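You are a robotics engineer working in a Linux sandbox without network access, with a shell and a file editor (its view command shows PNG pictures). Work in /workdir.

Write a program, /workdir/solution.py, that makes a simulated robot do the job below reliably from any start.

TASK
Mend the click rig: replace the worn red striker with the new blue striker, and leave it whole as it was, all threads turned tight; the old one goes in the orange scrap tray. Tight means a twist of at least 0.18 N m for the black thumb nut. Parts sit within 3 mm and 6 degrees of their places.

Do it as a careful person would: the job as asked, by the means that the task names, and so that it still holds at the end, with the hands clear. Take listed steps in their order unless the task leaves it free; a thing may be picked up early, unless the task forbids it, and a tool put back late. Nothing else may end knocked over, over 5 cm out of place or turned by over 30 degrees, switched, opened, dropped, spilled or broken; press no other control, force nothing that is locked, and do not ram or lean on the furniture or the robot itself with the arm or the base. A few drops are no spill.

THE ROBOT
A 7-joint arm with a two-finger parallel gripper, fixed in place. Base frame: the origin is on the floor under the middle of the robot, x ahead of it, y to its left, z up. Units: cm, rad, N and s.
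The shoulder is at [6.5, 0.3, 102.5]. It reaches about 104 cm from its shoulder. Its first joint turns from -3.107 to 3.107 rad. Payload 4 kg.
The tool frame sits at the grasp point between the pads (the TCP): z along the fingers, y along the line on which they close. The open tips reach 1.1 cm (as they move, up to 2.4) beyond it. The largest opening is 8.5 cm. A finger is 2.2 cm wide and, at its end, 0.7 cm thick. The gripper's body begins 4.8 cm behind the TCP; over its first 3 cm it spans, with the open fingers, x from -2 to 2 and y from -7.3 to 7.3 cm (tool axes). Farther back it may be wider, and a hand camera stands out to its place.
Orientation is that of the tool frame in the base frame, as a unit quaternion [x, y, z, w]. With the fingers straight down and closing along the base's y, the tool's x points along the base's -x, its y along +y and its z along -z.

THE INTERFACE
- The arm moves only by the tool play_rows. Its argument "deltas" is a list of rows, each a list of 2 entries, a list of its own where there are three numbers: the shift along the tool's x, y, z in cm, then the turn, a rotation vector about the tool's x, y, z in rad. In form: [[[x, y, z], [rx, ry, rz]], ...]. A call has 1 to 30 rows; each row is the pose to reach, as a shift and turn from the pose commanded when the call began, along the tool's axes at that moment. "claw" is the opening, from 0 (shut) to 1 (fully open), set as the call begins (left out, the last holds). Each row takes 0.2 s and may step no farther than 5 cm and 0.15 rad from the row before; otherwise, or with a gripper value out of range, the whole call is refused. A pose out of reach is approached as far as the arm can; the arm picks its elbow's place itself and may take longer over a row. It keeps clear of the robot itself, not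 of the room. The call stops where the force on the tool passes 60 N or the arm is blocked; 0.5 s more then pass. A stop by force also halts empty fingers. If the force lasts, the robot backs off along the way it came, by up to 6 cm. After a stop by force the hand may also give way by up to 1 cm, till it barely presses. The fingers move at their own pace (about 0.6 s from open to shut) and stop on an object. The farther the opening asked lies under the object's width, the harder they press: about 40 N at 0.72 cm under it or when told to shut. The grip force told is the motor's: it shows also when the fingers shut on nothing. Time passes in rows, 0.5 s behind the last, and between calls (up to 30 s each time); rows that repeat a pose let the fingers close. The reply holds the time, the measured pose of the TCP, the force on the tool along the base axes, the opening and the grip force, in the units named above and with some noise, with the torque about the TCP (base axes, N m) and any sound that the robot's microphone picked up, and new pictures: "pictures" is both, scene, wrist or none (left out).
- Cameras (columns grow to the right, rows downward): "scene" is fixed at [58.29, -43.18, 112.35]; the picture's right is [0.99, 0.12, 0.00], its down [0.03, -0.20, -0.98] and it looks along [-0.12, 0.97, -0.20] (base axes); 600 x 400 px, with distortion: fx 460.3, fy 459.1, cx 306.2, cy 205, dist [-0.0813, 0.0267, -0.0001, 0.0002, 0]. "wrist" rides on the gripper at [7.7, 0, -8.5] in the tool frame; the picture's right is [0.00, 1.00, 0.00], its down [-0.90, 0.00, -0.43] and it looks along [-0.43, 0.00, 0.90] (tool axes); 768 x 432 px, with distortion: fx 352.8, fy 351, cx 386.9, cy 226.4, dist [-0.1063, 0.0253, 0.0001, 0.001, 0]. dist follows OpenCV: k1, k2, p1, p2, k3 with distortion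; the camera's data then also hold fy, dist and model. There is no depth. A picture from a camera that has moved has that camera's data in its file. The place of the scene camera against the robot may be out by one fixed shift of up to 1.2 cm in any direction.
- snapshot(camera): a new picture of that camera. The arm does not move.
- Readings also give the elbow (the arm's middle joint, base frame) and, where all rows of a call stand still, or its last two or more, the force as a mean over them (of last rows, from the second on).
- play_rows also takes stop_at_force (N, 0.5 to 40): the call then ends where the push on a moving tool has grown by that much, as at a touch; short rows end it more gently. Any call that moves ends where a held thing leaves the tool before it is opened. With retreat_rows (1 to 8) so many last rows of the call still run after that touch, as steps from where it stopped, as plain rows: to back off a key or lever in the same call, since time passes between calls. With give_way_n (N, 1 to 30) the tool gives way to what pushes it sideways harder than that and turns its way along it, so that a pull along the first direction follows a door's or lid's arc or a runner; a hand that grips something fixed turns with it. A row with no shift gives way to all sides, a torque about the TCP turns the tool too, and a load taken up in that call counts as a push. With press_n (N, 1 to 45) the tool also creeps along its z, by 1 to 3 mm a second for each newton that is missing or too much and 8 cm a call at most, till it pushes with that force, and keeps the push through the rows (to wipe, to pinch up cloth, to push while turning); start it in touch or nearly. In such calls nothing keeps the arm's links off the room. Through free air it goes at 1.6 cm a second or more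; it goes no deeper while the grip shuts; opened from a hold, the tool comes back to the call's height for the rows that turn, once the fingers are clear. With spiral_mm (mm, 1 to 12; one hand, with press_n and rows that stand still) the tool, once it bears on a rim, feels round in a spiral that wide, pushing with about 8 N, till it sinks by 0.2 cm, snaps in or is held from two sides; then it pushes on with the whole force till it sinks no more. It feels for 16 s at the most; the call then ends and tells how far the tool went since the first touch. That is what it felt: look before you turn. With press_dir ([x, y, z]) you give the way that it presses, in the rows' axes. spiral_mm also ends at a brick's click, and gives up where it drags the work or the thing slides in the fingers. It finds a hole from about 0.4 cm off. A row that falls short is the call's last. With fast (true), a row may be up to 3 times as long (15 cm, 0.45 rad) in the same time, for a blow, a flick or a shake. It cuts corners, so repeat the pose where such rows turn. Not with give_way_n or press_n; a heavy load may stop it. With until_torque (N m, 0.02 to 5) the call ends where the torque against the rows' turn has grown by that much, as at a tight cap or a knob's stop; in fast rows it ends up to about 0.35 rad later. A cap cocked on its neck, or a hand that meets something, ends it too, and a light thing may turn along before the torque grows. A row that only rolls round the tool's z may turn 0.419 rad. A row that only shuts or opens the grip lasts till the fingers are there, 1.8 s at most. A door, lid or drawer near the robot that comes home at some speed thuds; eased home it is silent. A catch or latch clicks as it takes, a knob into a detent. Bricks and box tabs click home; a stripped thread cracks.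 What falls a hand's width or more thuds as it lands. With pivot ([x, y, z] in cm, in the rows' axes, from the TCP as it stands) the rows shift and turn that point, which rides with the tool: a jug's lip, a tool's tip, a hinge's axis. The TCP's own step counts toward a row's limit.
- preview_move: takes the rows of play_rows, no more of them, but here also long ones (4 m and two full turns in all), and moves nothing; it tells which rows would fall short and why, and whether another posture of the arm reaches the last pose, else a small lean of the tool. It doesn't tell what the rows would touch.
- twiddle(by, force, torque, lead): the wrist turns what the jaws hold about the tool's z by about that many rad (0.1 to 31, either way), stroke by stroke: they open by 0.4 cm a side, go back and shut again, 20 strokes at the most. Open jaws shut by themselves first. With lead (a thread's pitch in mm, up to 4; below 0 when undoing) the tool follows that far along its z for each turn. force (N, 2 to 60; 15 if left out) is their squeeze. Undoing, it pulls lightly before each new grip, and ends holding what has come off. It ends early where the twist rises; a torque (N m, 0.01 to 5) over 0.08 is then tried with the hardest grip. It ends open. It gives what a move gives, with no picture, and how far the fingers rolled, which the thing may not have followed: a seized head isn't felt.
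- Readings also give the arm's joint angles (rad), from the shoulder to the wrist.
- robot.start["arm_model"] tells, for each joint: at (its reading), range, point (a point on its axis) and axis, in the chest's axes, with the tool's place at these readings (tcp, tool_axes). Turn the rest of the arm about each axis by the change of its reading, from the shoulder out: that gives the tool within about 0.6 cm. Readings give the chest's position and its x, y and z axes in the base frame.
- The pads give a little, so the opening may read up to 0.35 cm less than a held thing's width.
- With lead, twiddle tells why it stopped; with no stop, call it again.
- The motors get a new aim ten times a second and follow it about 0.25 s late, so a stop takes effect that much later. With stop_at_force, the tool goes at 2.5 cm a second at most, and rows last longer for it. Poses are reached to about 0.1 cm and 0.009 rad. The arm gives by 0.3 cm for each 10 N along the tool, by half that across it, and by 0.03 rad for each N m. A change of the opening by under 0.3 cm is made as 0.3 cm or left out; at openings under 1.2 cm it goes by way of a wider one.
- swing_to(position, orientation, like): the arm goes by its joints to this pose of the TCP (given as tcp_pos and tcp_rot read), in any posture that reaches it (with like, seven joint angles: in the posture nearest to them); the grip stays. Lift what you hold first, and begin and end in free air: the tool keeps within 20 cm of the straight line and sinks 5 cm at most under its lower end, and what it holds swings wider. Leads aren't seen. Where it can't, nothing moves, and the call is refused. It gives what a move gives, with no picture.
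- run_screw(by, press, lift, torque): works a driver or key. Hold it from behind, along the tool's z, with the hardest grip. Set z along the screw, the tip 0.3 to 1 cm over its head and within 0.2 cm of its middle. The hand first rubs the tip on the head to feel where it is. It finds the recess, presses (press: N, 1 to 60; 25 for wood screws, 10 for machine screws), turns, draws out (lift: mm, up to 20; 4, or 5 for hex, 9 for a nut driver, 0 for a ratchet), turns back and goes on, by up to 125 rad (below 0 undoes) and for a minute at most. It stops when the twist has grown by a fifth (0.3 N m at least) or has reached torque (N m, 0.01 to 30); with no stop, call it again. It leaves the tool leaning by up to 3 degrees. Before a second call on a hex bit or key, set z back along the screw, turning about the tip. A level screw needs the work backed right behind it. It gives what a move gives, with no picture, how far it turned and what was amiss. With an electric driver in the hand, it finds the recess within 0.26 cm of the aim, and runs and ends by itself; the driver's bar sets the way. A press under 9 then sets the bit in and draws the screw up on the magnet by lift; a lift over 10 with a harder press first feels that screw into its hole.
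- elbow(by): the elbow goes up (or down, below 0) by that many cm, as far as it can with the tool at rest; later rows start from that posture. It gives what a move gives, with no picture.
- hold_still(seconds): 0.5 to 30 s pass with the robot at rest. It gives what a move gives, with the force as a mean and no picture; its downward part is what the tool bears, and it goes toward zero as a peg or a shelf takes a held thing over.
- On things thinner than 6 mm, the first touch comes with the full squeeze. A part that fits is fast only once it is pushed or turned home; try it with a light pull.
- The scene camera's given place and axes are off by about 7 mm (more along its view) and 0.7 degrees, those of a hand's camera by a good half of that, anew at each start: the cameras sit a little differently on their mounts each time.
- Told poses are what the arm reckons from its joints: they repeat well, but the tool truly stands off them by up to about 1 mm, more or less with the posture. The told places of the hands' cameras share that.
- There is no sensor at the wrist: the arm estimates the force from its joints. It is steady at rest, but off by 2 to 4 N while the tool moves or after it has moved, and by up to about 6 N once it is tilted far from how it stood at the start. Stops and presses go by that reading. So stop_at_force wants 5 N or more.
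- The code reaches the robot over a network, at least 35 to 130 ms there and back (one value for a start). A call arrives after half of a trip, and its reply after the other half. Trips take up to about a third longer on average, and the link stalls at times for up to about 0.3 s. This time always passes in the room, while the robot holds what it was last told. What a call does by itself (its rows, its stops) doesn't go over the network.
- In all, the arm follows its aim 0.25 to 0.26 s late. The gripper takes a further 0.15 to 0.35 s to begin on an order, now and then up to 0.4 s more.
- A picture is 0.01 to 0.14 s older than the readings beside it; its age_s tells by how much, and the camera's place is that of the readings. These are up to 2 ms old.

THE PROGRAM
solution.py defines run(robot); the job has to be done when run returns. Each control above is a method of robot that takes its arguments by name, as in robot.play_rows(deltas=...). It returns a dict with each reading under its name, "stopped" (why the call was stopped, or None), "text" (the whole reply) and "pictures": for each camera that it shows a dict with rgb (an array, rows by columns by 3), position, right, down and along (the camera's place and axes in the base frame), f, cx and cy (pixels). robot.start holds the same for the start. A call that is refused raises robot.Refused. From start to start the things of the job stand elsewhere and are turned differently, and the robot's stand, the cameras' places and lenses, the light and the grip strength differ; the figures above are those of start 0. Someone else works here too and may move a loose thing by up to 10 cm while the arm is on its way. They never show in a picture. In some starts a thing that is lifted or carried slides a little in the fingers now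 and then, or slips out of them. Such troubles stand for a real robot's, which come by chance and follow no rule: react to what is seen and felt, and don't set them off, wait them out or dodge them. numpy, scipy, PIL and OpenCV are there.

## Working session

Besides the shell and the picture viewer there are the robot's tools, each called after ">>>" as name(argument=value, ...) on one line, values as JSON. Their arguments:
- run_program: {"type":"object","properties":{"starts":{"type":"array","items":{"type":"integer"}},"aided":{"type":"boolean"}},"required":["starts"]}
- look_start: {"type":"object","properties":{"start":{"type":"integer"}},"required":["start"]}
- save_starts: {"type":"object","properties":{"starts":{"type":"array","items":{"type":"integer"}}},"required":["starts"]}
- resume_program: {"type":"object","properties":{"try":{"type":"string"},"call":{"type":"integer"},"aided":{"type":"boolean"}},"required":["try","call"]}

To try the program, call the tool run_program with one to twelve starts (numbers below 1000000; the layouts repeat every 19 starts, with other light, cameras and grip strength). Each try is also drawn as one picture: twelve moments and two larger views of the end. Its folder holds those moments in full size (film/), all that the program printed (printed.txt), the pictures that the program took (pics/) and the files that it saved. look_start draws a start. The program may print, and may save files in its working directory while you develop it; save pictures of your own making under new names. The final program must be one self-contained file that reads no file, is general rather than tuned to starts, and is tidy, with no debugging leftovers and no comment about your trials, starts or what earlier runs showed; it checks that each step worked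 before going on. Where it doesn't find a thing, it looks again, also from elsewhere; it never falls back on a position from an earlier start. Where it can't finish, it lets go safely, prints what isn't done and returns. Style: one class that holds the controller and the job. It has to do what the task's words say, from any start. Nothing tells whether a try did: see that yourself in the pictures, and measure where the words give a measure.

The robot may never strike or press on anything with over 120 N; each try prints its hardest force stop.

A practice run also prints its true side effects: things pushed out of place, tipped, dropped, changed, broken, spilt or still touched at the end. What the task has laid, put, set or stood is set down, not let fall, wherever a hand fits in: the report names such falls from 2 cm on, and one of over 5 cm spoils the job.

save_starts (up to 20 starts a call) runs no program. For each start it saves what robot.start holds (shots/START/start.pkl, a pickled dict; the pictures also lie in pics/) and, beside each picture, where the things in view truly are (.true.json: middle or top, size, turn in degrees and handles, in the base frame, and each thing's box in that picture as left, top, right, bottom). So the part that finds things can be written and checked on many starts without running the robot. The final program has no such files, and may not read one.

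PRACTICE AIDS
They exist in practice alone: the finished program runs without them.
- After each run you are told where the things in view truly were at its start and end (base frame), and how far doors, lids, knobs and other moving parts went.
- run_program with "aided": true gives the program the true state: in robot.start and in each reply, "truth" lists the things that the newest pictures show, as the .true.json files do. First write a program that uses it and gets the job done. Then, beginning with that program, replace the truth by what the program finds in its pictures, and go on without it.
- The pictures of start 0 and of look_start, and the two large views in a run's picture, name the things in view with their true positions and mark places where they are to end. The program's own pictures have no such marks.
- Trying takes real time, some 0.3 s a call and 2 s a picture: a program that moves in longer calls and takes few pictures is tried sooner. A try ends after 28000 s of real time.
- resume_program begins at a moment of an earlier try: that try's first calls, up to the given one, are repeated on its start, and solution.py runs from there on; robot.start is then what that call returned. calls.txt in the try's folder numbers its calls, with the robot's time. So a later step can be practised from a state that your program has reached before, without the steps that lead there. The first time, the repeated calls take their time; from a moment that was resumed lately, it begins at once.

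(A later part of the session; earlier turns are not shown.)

View /workdir/v/s0.png

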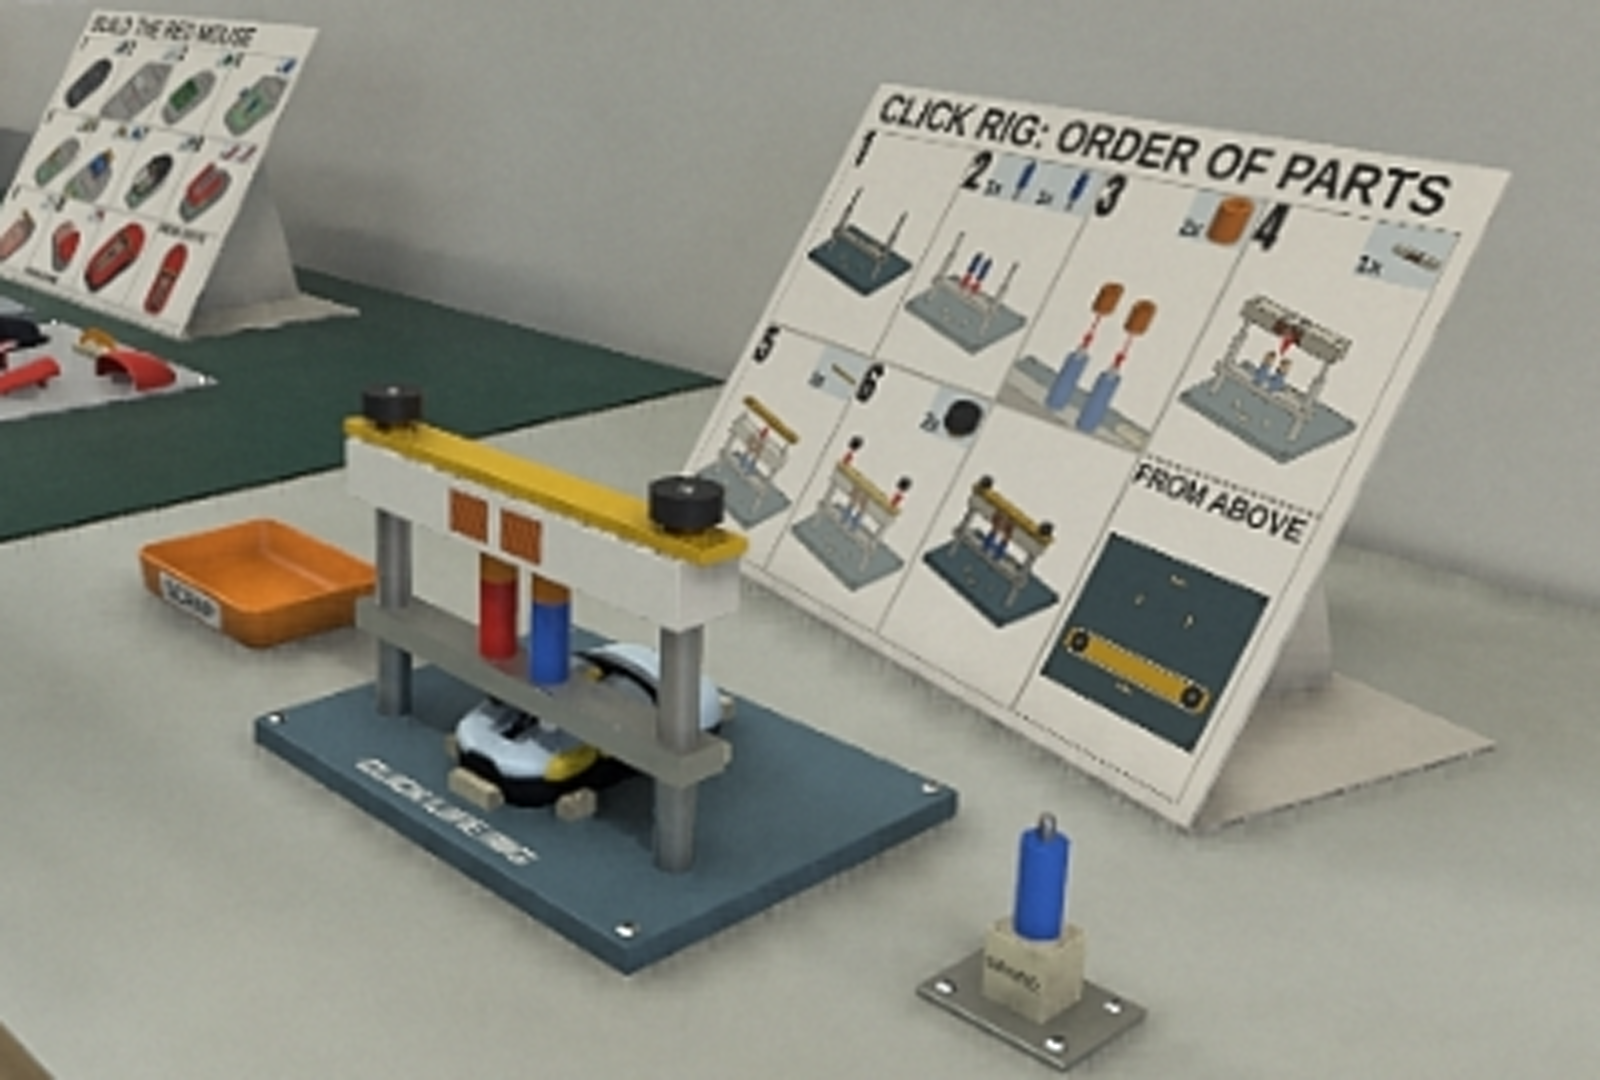

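View /workdir/v/scene0.png

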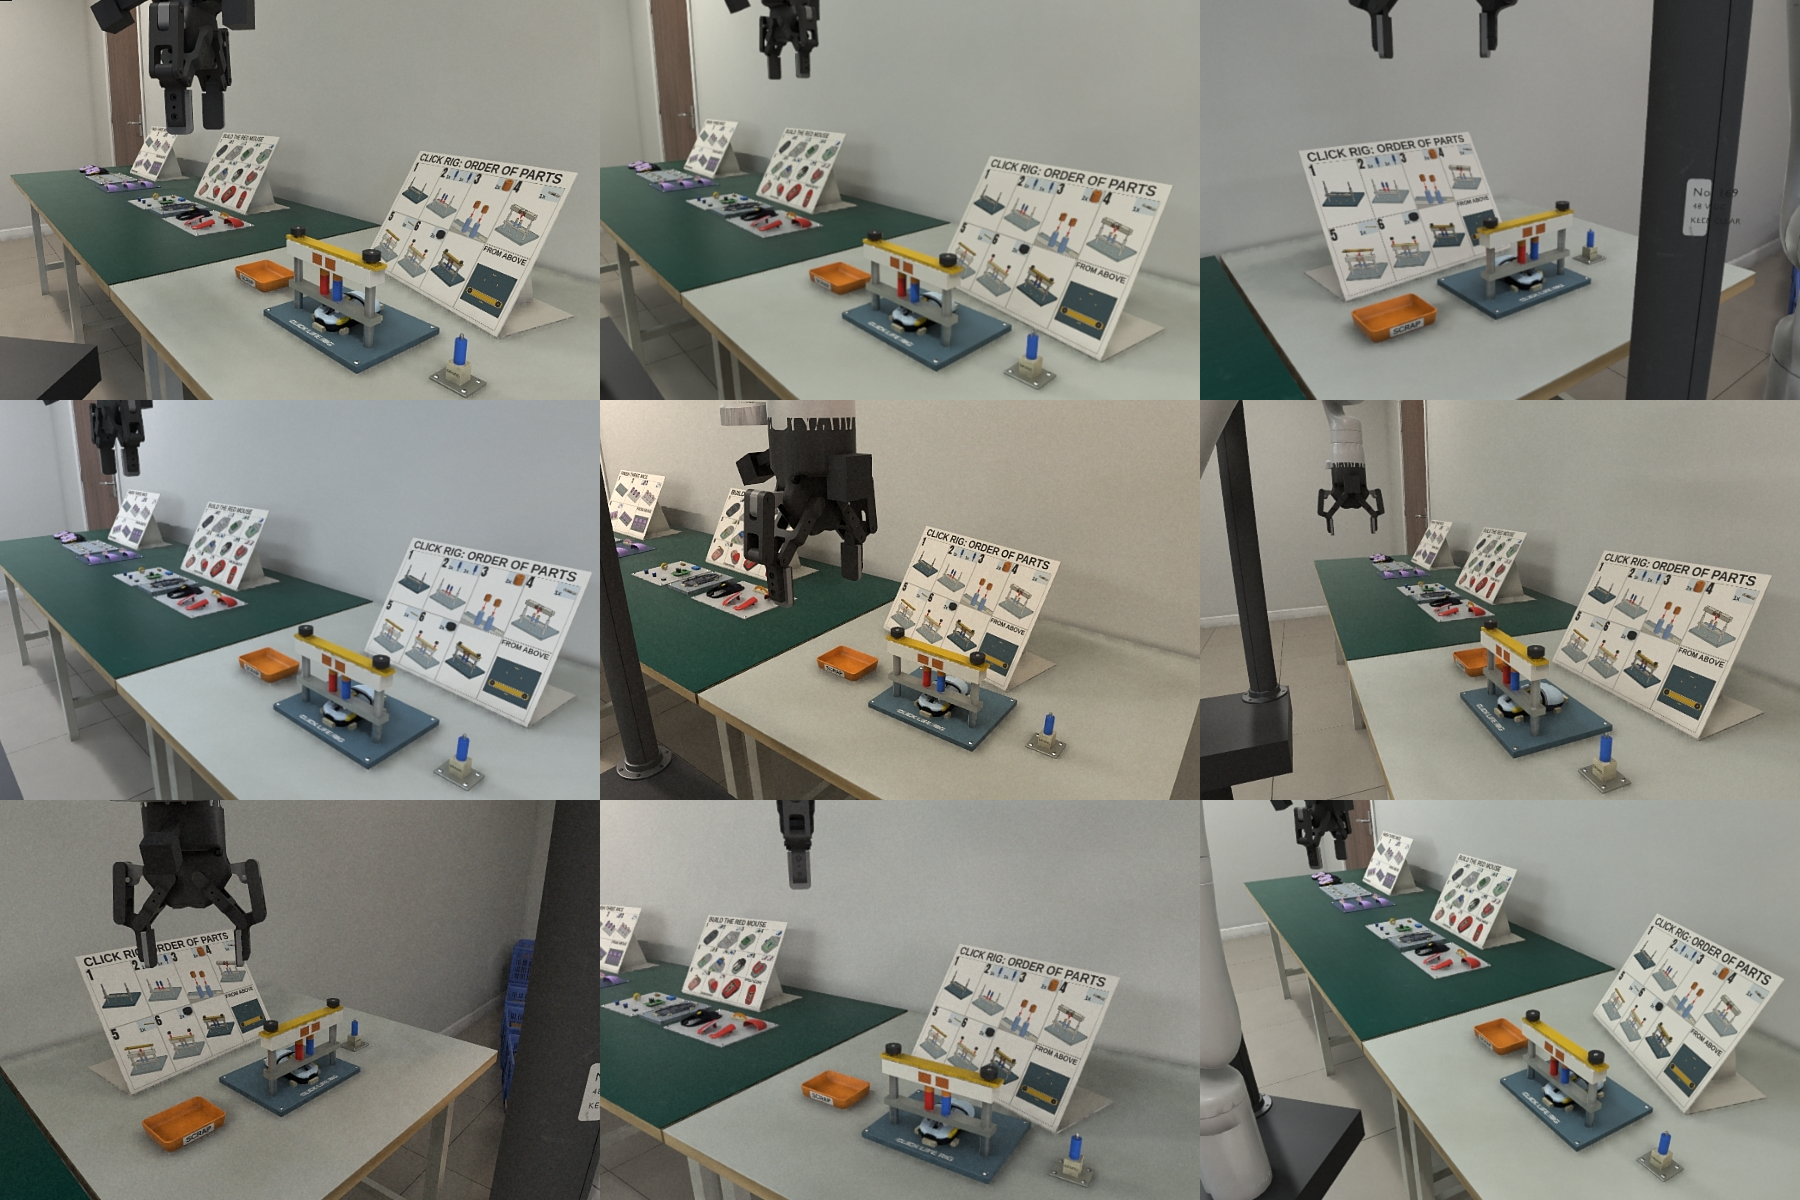

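View /workdir/v/wrist0.png

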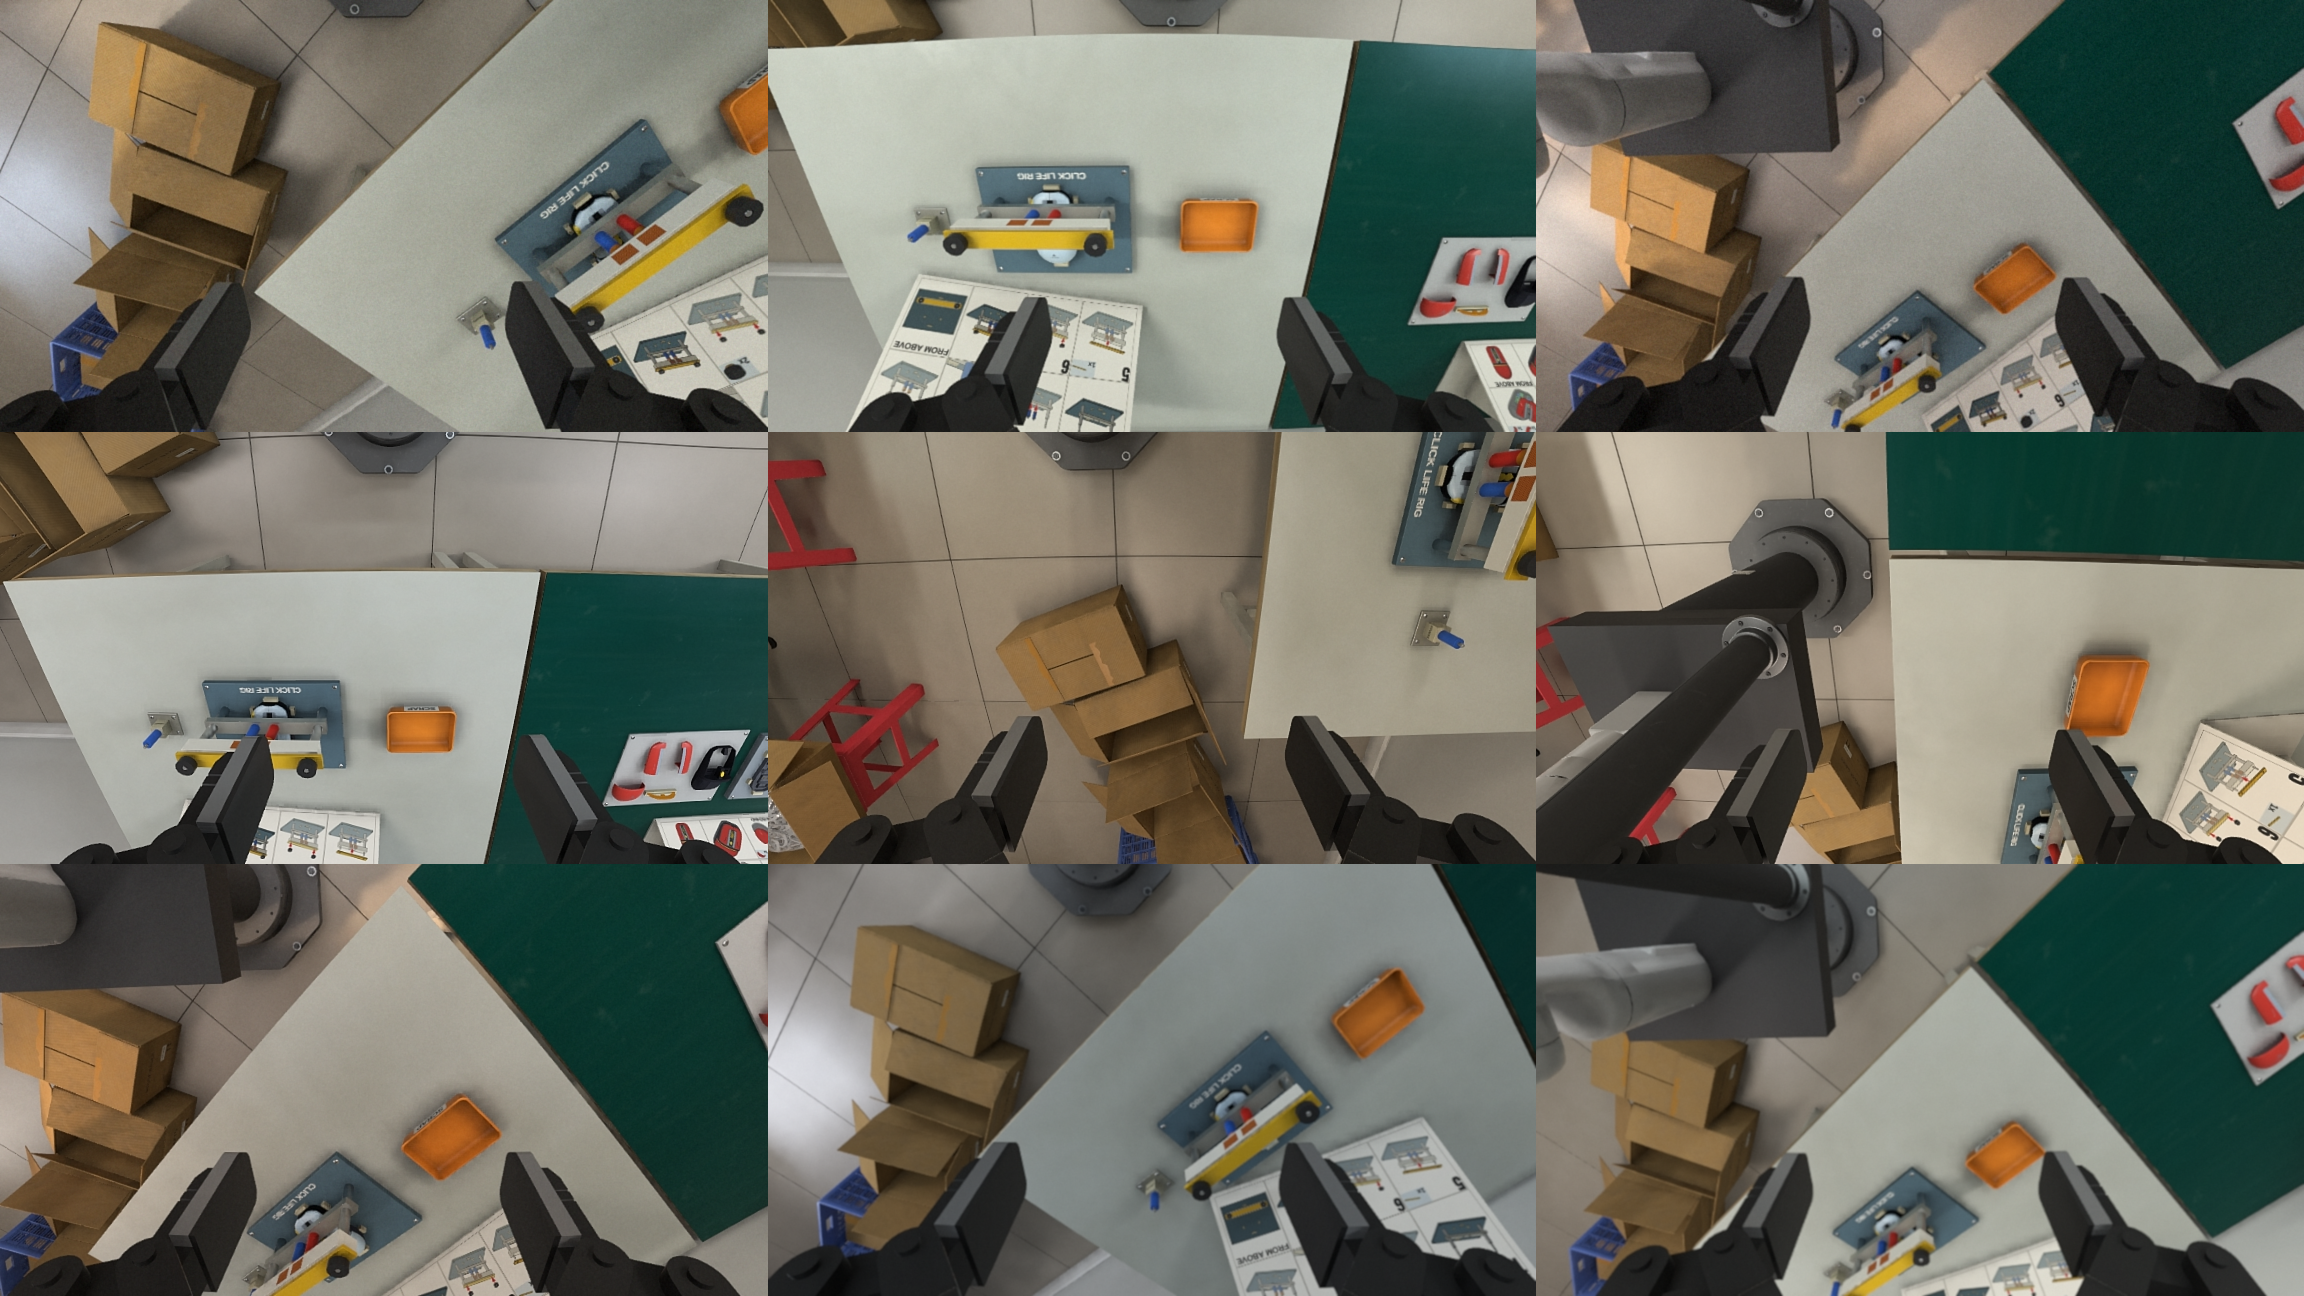

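View /workdir/v/scene1.png

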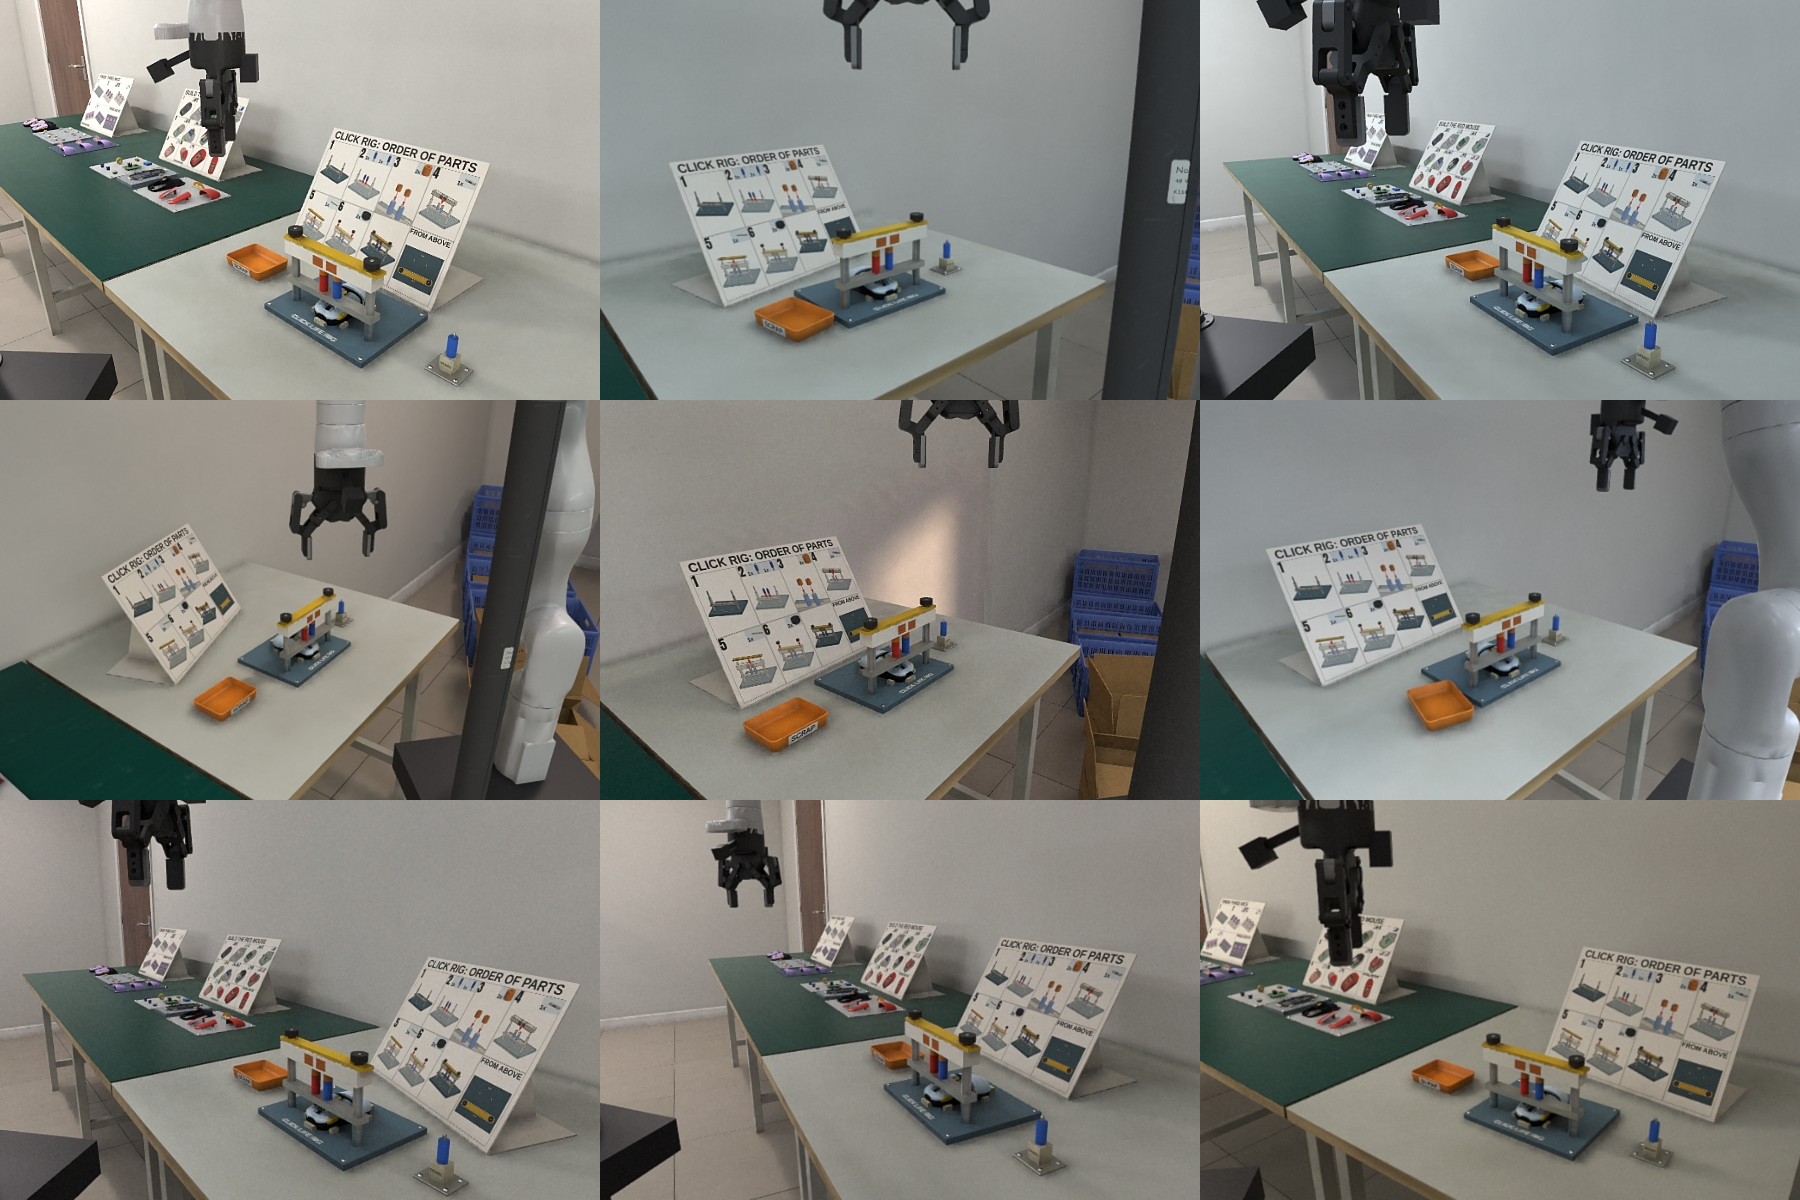

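View /workdir/v/wrist1.png

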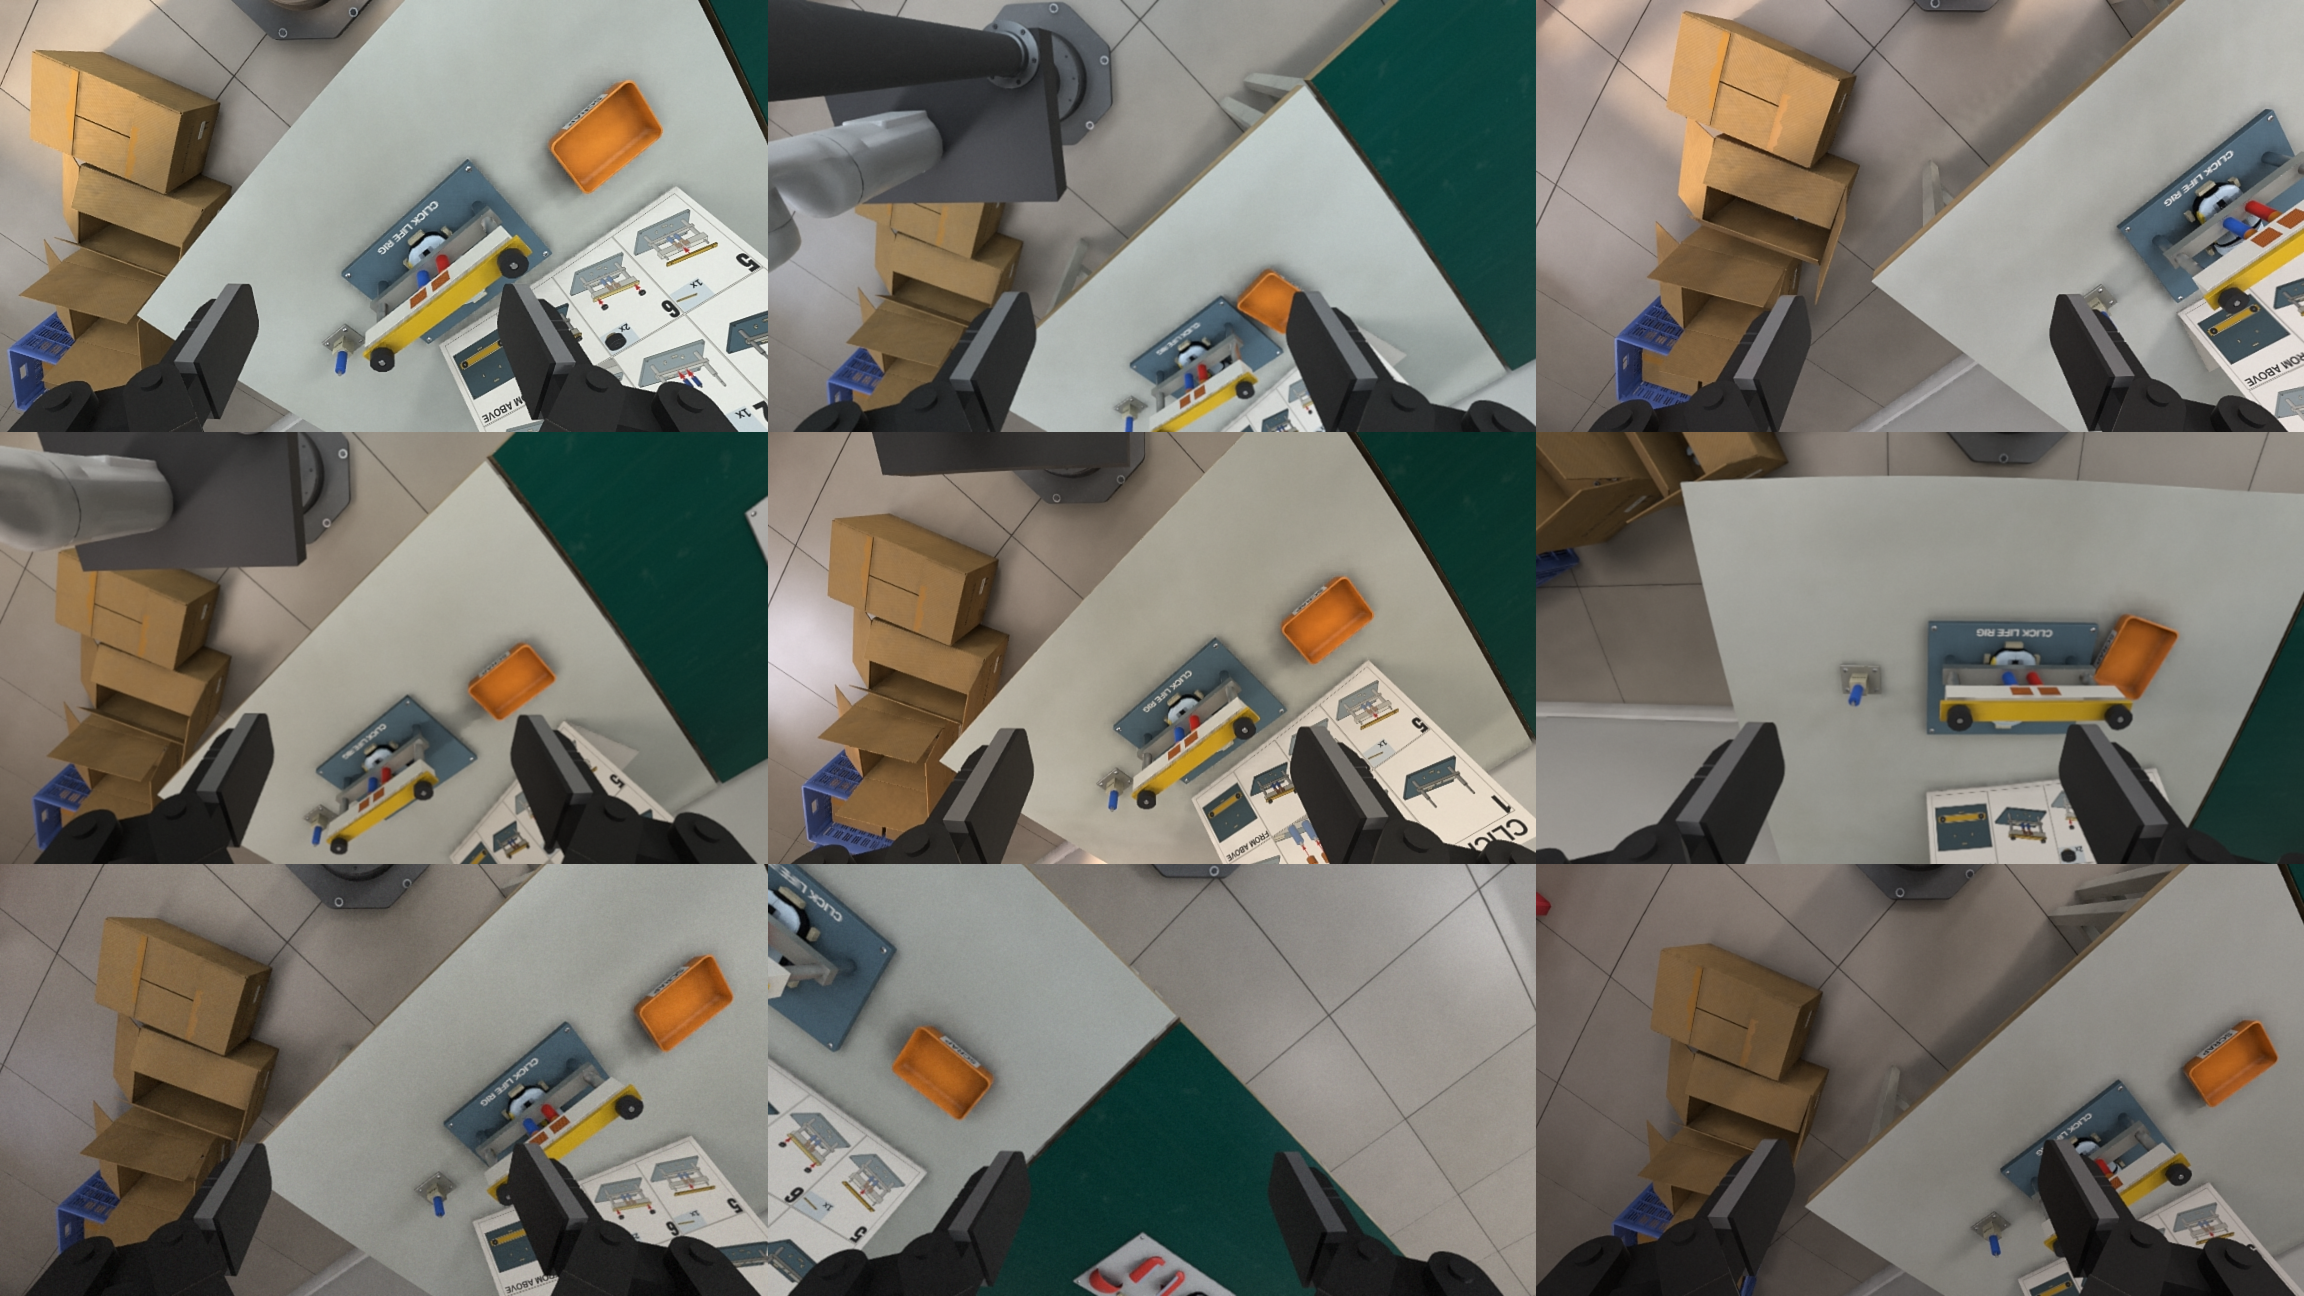

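```bash
cd /workdir; mkdir -p dev; cat > dev/base.py <<'EOF'
import numpy as np, cv2, pickle, time
from scipy.spatial.transform import Rotation as Rot
np.set_printoptions(precision=3, suppress=True, linewidth=160)

class Dev:
    def __init__(s, robot):
        s.robot = robot; s.n = 0; s.log = []
        s.take(robot.start, 'start')
    def take(s, r, name=''):
        s.r = r
        s.p = np.array(r['tcp_pos'], float); s.R = Rot.from_quat(r['tcp_rot']).as_matrix()
        s.log.append((name, r))
        return r
    def show(s, name):
        r = s.r
        loc = s.Q.T @ (s.p - s.o) if hasattr(s, 'Q') else s.p
        rv = (Rot.from_matrix(s.Q.T @ s.R).as_euler('ZYX', degrees=True)) if hasattr(s, 'Q') else ''
        F = s.Q.T @ np.array(r['force']) if hasattr(s, 'Q') else r['force']
        print(f"[{len(s.log)-1}] {name}: t={r['time']} loc={loc} eul={rv} F={F} T={r['torque']} w={r['width']} ff={r['finger_force']} stop={r['stopped']}")
    def frame(s, o, yaw):
        s.o = np.array([o[0], o[1], 0.]); s.Q = Rot.from_euler('z', yaw, degrees=True).as_matrix()
    def W(s, x, y, z): return s.o + s.Q @ np.array([x, y, z], float)
    def O(s, yaw, tilt=0):
        "tool x points along rig direction yaw (deg); tilt about tool y"
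        return s.Q @ Rot.from_euler('z', yaw, degrees=True).as_matrix() @ np.diag([1., -1, -1]) @ Rot.from_euler('y', tilt, degrees=True).as_matrix()
    def rows(s, p, R, step=3., astep=0.14):
        d = s.R.T @ (p - s.p); rv = Rot.from_matrix(s.R.T @ R).as_rotvec()
        n = int(max(1, np.ceil(np.linalg.norm(d) / step), np.ceil(np.linalg.norm(rv) / astep)))
        return [[(d * k / n).tolist(), (rv * k / n).tolist()] for k in range(1, n + 1)]
    def go(s, p, R=None, step=3., name='go', verbose=False, **kw):
        R = s.R if R is None else R
        rows = s.rows(p, R, step)
        assert len(rows) <= 30, len(rows)
        r = s.take(s.robot.play_rows(deltas=rows, **kw), name); s.show(name)
        if verbose: print(r['text'])
        return r
    def rel(s, d, n=1, rv=(0, 0, 0), name='rel', hold=0, verbose=False, **kw):
        d = np.array(d, float); rv = np.array(rv, float)
        rows = [[(d * k / n).tolist(), (rv * k / n).tolist()] for k in range(1, n + 1)]
        rows += [rows[-1]] * hold
        r = s.take(s.robot.play_rows(deltas=rows, **kw), name); s.show(name)
        if verbose: print(r['text'])
        return r
    def call(s, fn, **kw):
        r = s.take(getattr(s.robot, fn)(**kw), fn); s.show(fn); print(r['text']); return r
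    def save(s):
        pickle.dump(s.log, open('log.pkl', 'wb'))
    def truth(s):
        for t in s.r.get('truth', []):
            c = t.get('centre', t.get('top'))
            print('     ', t['name'], s.Q.T @ (np.array(c) - s.o), t.get('yaw'), t.get('tilt'))
EOF
cat > dev/e1.py <<'EOF'
def run(robot):
    s = Dev(robot)
    try:
        print(robot.start.keys()); print(robot.start['truth'])
        s.frame((54.0, -21.5), -90)
        s.go(s.W(0, -4, 105), s.O(-90), pictures='wrist', verbose=True)
        s.go(s.W(0, -3, 97), s.O(-90), pictures='wrist')
        s.go(s.W(-8.8, 0, 95), s.O(-90), pictures='wrist')
        s.go(s.W(8.8, 0, 95), s.O(-90), pictures='wrist')
        s.go(s.W(22, 4, 95), s.O(-90))
        s.go(s.W(22, 4, 85), s.O(-90), pictures='wrist')
        s.go(s.W(22, 4, 97), s.O(-90))
        s.go(s.W(0, -12, 97), s.O(-90))
        s.go(s.W(0, -7, 87), s.O(-90, -35), pictures='both')
        s.go(s.W(0, -12, 97), s.O(-90))
        s.go(s.W(0, 3, 115), s.O(-90, -10), pictures='wrist')
        s.go(s.W(0, 5, 100), s.O(-90, -30), pictures='wrist')
        s.go(s.W(0, -10, 110), s.O(-90, 15), pictures='wrist')
        s.go(s.W(0, 0, 98), s.O(0), pictures='both')
        print(s.r.keys())
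    finally:
        s.save()
EOF
cat dev/base.py dev/e1.py > solution.py
```

```text
(no output)
```

>>> run_program(starts=[1], aided=true)

```text
start 1: the program ran to its end; ended at 27 s after 14 calls; force stops 0; side effects: none; picture: runs/002_start1/film.png
truly, at the start (base frame, cm): new blue striker middle [58.0, -43.5, 79.0], turned -90.0 degrees; blue striker middle [54.0, -23.1, 82.4], turned -90.0 degrees; orange buffer middle [54.0, -19.9, 85.5], turned -90.0 degrees; orange buffer middle [54.0, -23.1, 85.5], turned -90.0 degrees; white coil block middle [54.0, -21.5, 87.7], turned -90.0 degrees; yellow clamp bar middle [54.0, -21.5, 89.3], turned -90.0 degrees; black thumb nut middle [54.0, -12.7, 90.4], turned -90.0 degrees; black thumb nut middle [54.0, -30.3, 90.4], turned -90.0 degrees; worn red striker middle [54.0, -19.9, 82.4], turned -90.0 degrees; orange scrap tray top [58.0, 4.5, 75.4], turned -90.0 degrees; right mouse button middle [55.7, -19.7, 78.9], turned to -0.0 degrees (shut 0.0, open 1.0)
truly, at the end (base frame, cm): new blue striker middle [58.0, -43.5, 79.0], turned -90.0 degrees; blue striker middle [54.0, -23.1, 82.4], turned -90.0 degrees; orange buffer middle [54.0, -19.9, 85.5], turned -90.0 degrees; orange buffer middle [54.0, -23.1, 85.5], turned -90.0 degrees; white coil block middle [54.0, -21.5, 87.7], turned -90.0 degrees; yellow clamp bar middle [54.0, -21.5, 89.3], turned -90.0 degrees; black thumb nut middle [54.0, -12.7, 90.4], turned -90.0 degrees; black thumb nut middle [54.0, -30.3, 90.4], turned -90.0 degrees; worn red striker middle [54.0, -19.9, 82.4], turned -90.0 degrees; orange scrap tray top [58.0, 4.5, 75.4], turned -90.0 degrees; yellow speed button middle [57.4, -21.5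, 79.6], slid to -0.0 (shut 0.0, open 0.1); right mouse button middle [55.7, -19.7, 78.9], turned to -0.0 degrees (shut 0.0, open 1.0); left mouse button middle [55.7, -23.3, 78.9], turned to -0.0 degrees (shut 0.0, open 1.0); frosted light guide middle [59.4, -21.5, 79.0], turned -90.0 degrees; yellow thumb button middle [57.1, -24.6, 78.4], slid to -0.0 (shut 0.0, open 0.1); white palm cover middle [62.2, -21.5, 78.6], turned -90.0 degrees
truly, parts that move: right mouse button turns from 0 (shut) to 1 (open) degrees: -0 at the start, -0 to -0 on the way, -0 at the end; left mouse button turns from 0 (shut) to 1 (open) degrees: -0 at the start, -0 to -0 on the way, -0 at the end; yellow thumb button slides from 0 (shut) to 1 (open) mm: -0 at the start, -0 to -0 on the way, -0 at the end; scroll wheel turns from 0 (shut) to 360 (open) degrees: -0 at the start, -0 to -0 on the way, -0 at the end; yellow speed button slides from 0 (shut) to 1 (open) mm: -0 at the start, -0 to -0 on the way, -0 at the end
ul=[-90.      0.115 179.771] F=[-0.3  0.3  0. ] T=[-0.02, 0.09, -0.04] w=8.53 ff=0.1 stop=None
time: 2.2
tcp_pos: [49.98, -21.55, 104.98]
tcp_rot: [0.0, 1.0, 0.002, 0.001]
force: [0.3, 0.3, 0.0]
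torque: [-0.02, 0.09, -0.04]
width: 8.53
finger_force: 0.1
joint angles: [0.026, 0.515, 0.834, 1.302, -0.377, 1.485, -2.368]
elbow: [27.12, -0.21, 138.9]
joints allow a turn about the tool's z of: [1.222, -5.934]
chest position: [-0.01, 0.01, 102.48]
chest axes: [[1.0, 0.0, 0.0], [0.0, 1.0, 0.0], [0.0, 0.0, 1.0]]
[2] go: t=3.3 loc=[-0.03 -3.   97.03] eul=[ -90.001   -0.344 -179.771] F=[ 1.3 -0.1  0.7] T=[0.22, -0.12, 0.0] w=8.53 ff=0.1 stop=None
[3] go: t=4.7 loc=[-8.82  0.01 94.99] eul=[ -90.114    0.344 -179.771] F=[ 0.3  0.2 -0.1] T=[0.01, -0.08, -0.03] w=8.53 ff=0.0 stop=None
[4] go: t=6.5 loc=[ 8.82  0.08 94.89] eul=[-90.      0.    179.771] F=[ 0.1  0.2 -0.7] T=[0.04, 0.1, -0.05] w=8.53 ff=0.0 stop=None
[5] go: t=8.3 loc=[21.96  3.92 94.98] eul=[-90.     -0.115 179.656] F=[0.6 0.4 0.3] T=[0.14, 0.12, -0.04] w=8.53 ff=0.0 stop=None
[6] go: t=9.8 loc=[22.05  4.12 85.13] eul=[ -89.885    0.114 -179.542] F=[ 0.8 -0.2 -0.5] T=[0.13, -0.03, 0.01] w=8.53 ff=0.0 stop=None
[7] go: t=11.2 loc=[22.05  3.96 97.  ] eul=[-89.885  -0.114 179.771] F=[0.4 0.9 0.5] T=[0.03, 0.03, 0.03] w=8.53 ff=0.1 stop=None
[8] go: t=13.8 loc=[ -0.02 -12.03  96.87] eul=[ -90.       0.    -179.771] F=[0.3 0.7 0.7] T=[0.11, -0.1, -0.1] w=8.53 ff=0.0 stop=None
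[9] go: t=16.1 loc=[ 0.02 -6.96 86.96] eul=[ -89.867   35.022 -179.958] F=[-0.7  1.   0.8] T=[-0.1, 0.26, 0.0] w=8.53 ff=0.0 stop=None
[10] go: t=18.3 loc=[  0.04 -11.97  97.08] eul=[ -90.458    0.    -179.885] F=[-0.5  1.5 -0.6] T=[-0.07, 0.12, -0.04] w=8.53 ff=0.1 stop=None
[11] go: t=20.5 loc=[ -0.03   3.04 114.99] eul=[-89.45    9.757 179.702] F=[-0.6 -0.1 -0.2] T=[-0.16, 0.0, -0.06] w=8.53 ff=0.0 stop=None
[12] go: t=22.3 loc=[  0.04   5.04 100.09] eul=[ -90.443   30.38  -179.883] F=[-1.6 -0.5  1.5] T=[-0.3, 0.04, -0.13] w=8.53 ff=0.0 stop=None
[13] go: t=24.2 loc=[  0.03  -9.9  109.98] eul=[-89.969 -15.06  179.765] F=[1.6 2.5 0.2] T=[0.39, 0.24, -0.19] w=8.53 ff=0.1 stop=None
[14] go: t=27.3 loc=[-0.   -0.13 97.92] eul=[  0.081  -0.081 179.595] F=[-0.2  0.9  0.8] T=[-0.12, 0.09, 0.02] w=8.53 ff=0.0 stop=None
dict_keys(['stopped', 'text', 'time', 'tcp_pos', 'tcp_rot', 'force', 'torque', 'width', 'finger_force', 'joint angles', 'elbow', "joints allow a turn about the tool's z of", 'chest position', 'chest axes', 'truth', 'pictures'])
```

```bash
cd /workdir; ls -R runs/002_start1; cat runs/002_start1/calls.txt; cat > dev/mont.py <<'EOF'
import sys, cv2, numpy as np
def mont(files, out, cols=2, scale=1.0):
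    ims=[cv2.imread(f) if isinstance(f,str) else f for f in files]
    h=max(i.shape[0] for i in ims); w=max(i.shape[1] for i in ims)
    ims=[cv2.copyMakeBorder(i,0,h-i.shape[0],0,w-i.shape[1],cv2.BORDER_CONSTANT) for i in ims]
    while len(ims)%cols: ims.append(ims[0]*0)
    m=np.vstack([np.hstack(ims[i:i+cols]) for i in range(0,len(ims),cols)])
    if scale!=1: m=cv2.resize(m,None,fx=scale,fy=scale,interpolation=cv2.INTER_CUBIC if scale>1 else cv2.INTER_AREA)
    cv2.imwrite(out,m)
if __name__=='__main__':
    mont(sys.argv[4:], sys.argv[1], int(sys.argv[2]), float(sys.argv[3]))
EOF
python3 dev/mont.py v/m.png 3 1 runs/002_start1/pics/*wrist.png
```

```text
runs/002_start1:
calls.txt
film
film.png
log.pkl
pics
printed.txt
solution.py

runs/002_start1/film:
00_0s.png
01_7s.png
02_7s.png
03_14s.png
04_14s.png
05_16s.png
06_16s.png
07_22s.png
08_22s.png
09_27s.png
10_27s.png
11_27s.png

runs/002_start1/pics:
000_scene.json
000_scene.png
000_wrist.json
000_wrist.png
001_wrist.json
001_wrist.png
002_wrist.json
002_wrist.png
003_wrist.json
003_wrist.png
004_wrist.json
004_wrist.png
007_wrist.json
007_wrist.png
011_scene.json
011_scene.png
011_wrist.json
011_wrist.png
013_wrist.json
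013_wrist.png
014_wrist.json
014_wrist.png
016_wrist.json
016_wrist.png
017_scene.json
017_scene.png
017_wrist.json
017_wrist.png
1 2.2 s play_rows
2 3.3 s play_rows
3 4.7 s play_rows
4 6.5 s play_rows
5 8.3 s play_rows
6 9.8 s play_rows
7 11.2 s play_rows
8 13.8 s play_rows
9 16.1 s play_rows
10 18.3 s play_rows
11 20.5 s play_rows
12 22.3 s play_rows
13 24.2 s play_rows
14 27.3 s play_rows
```

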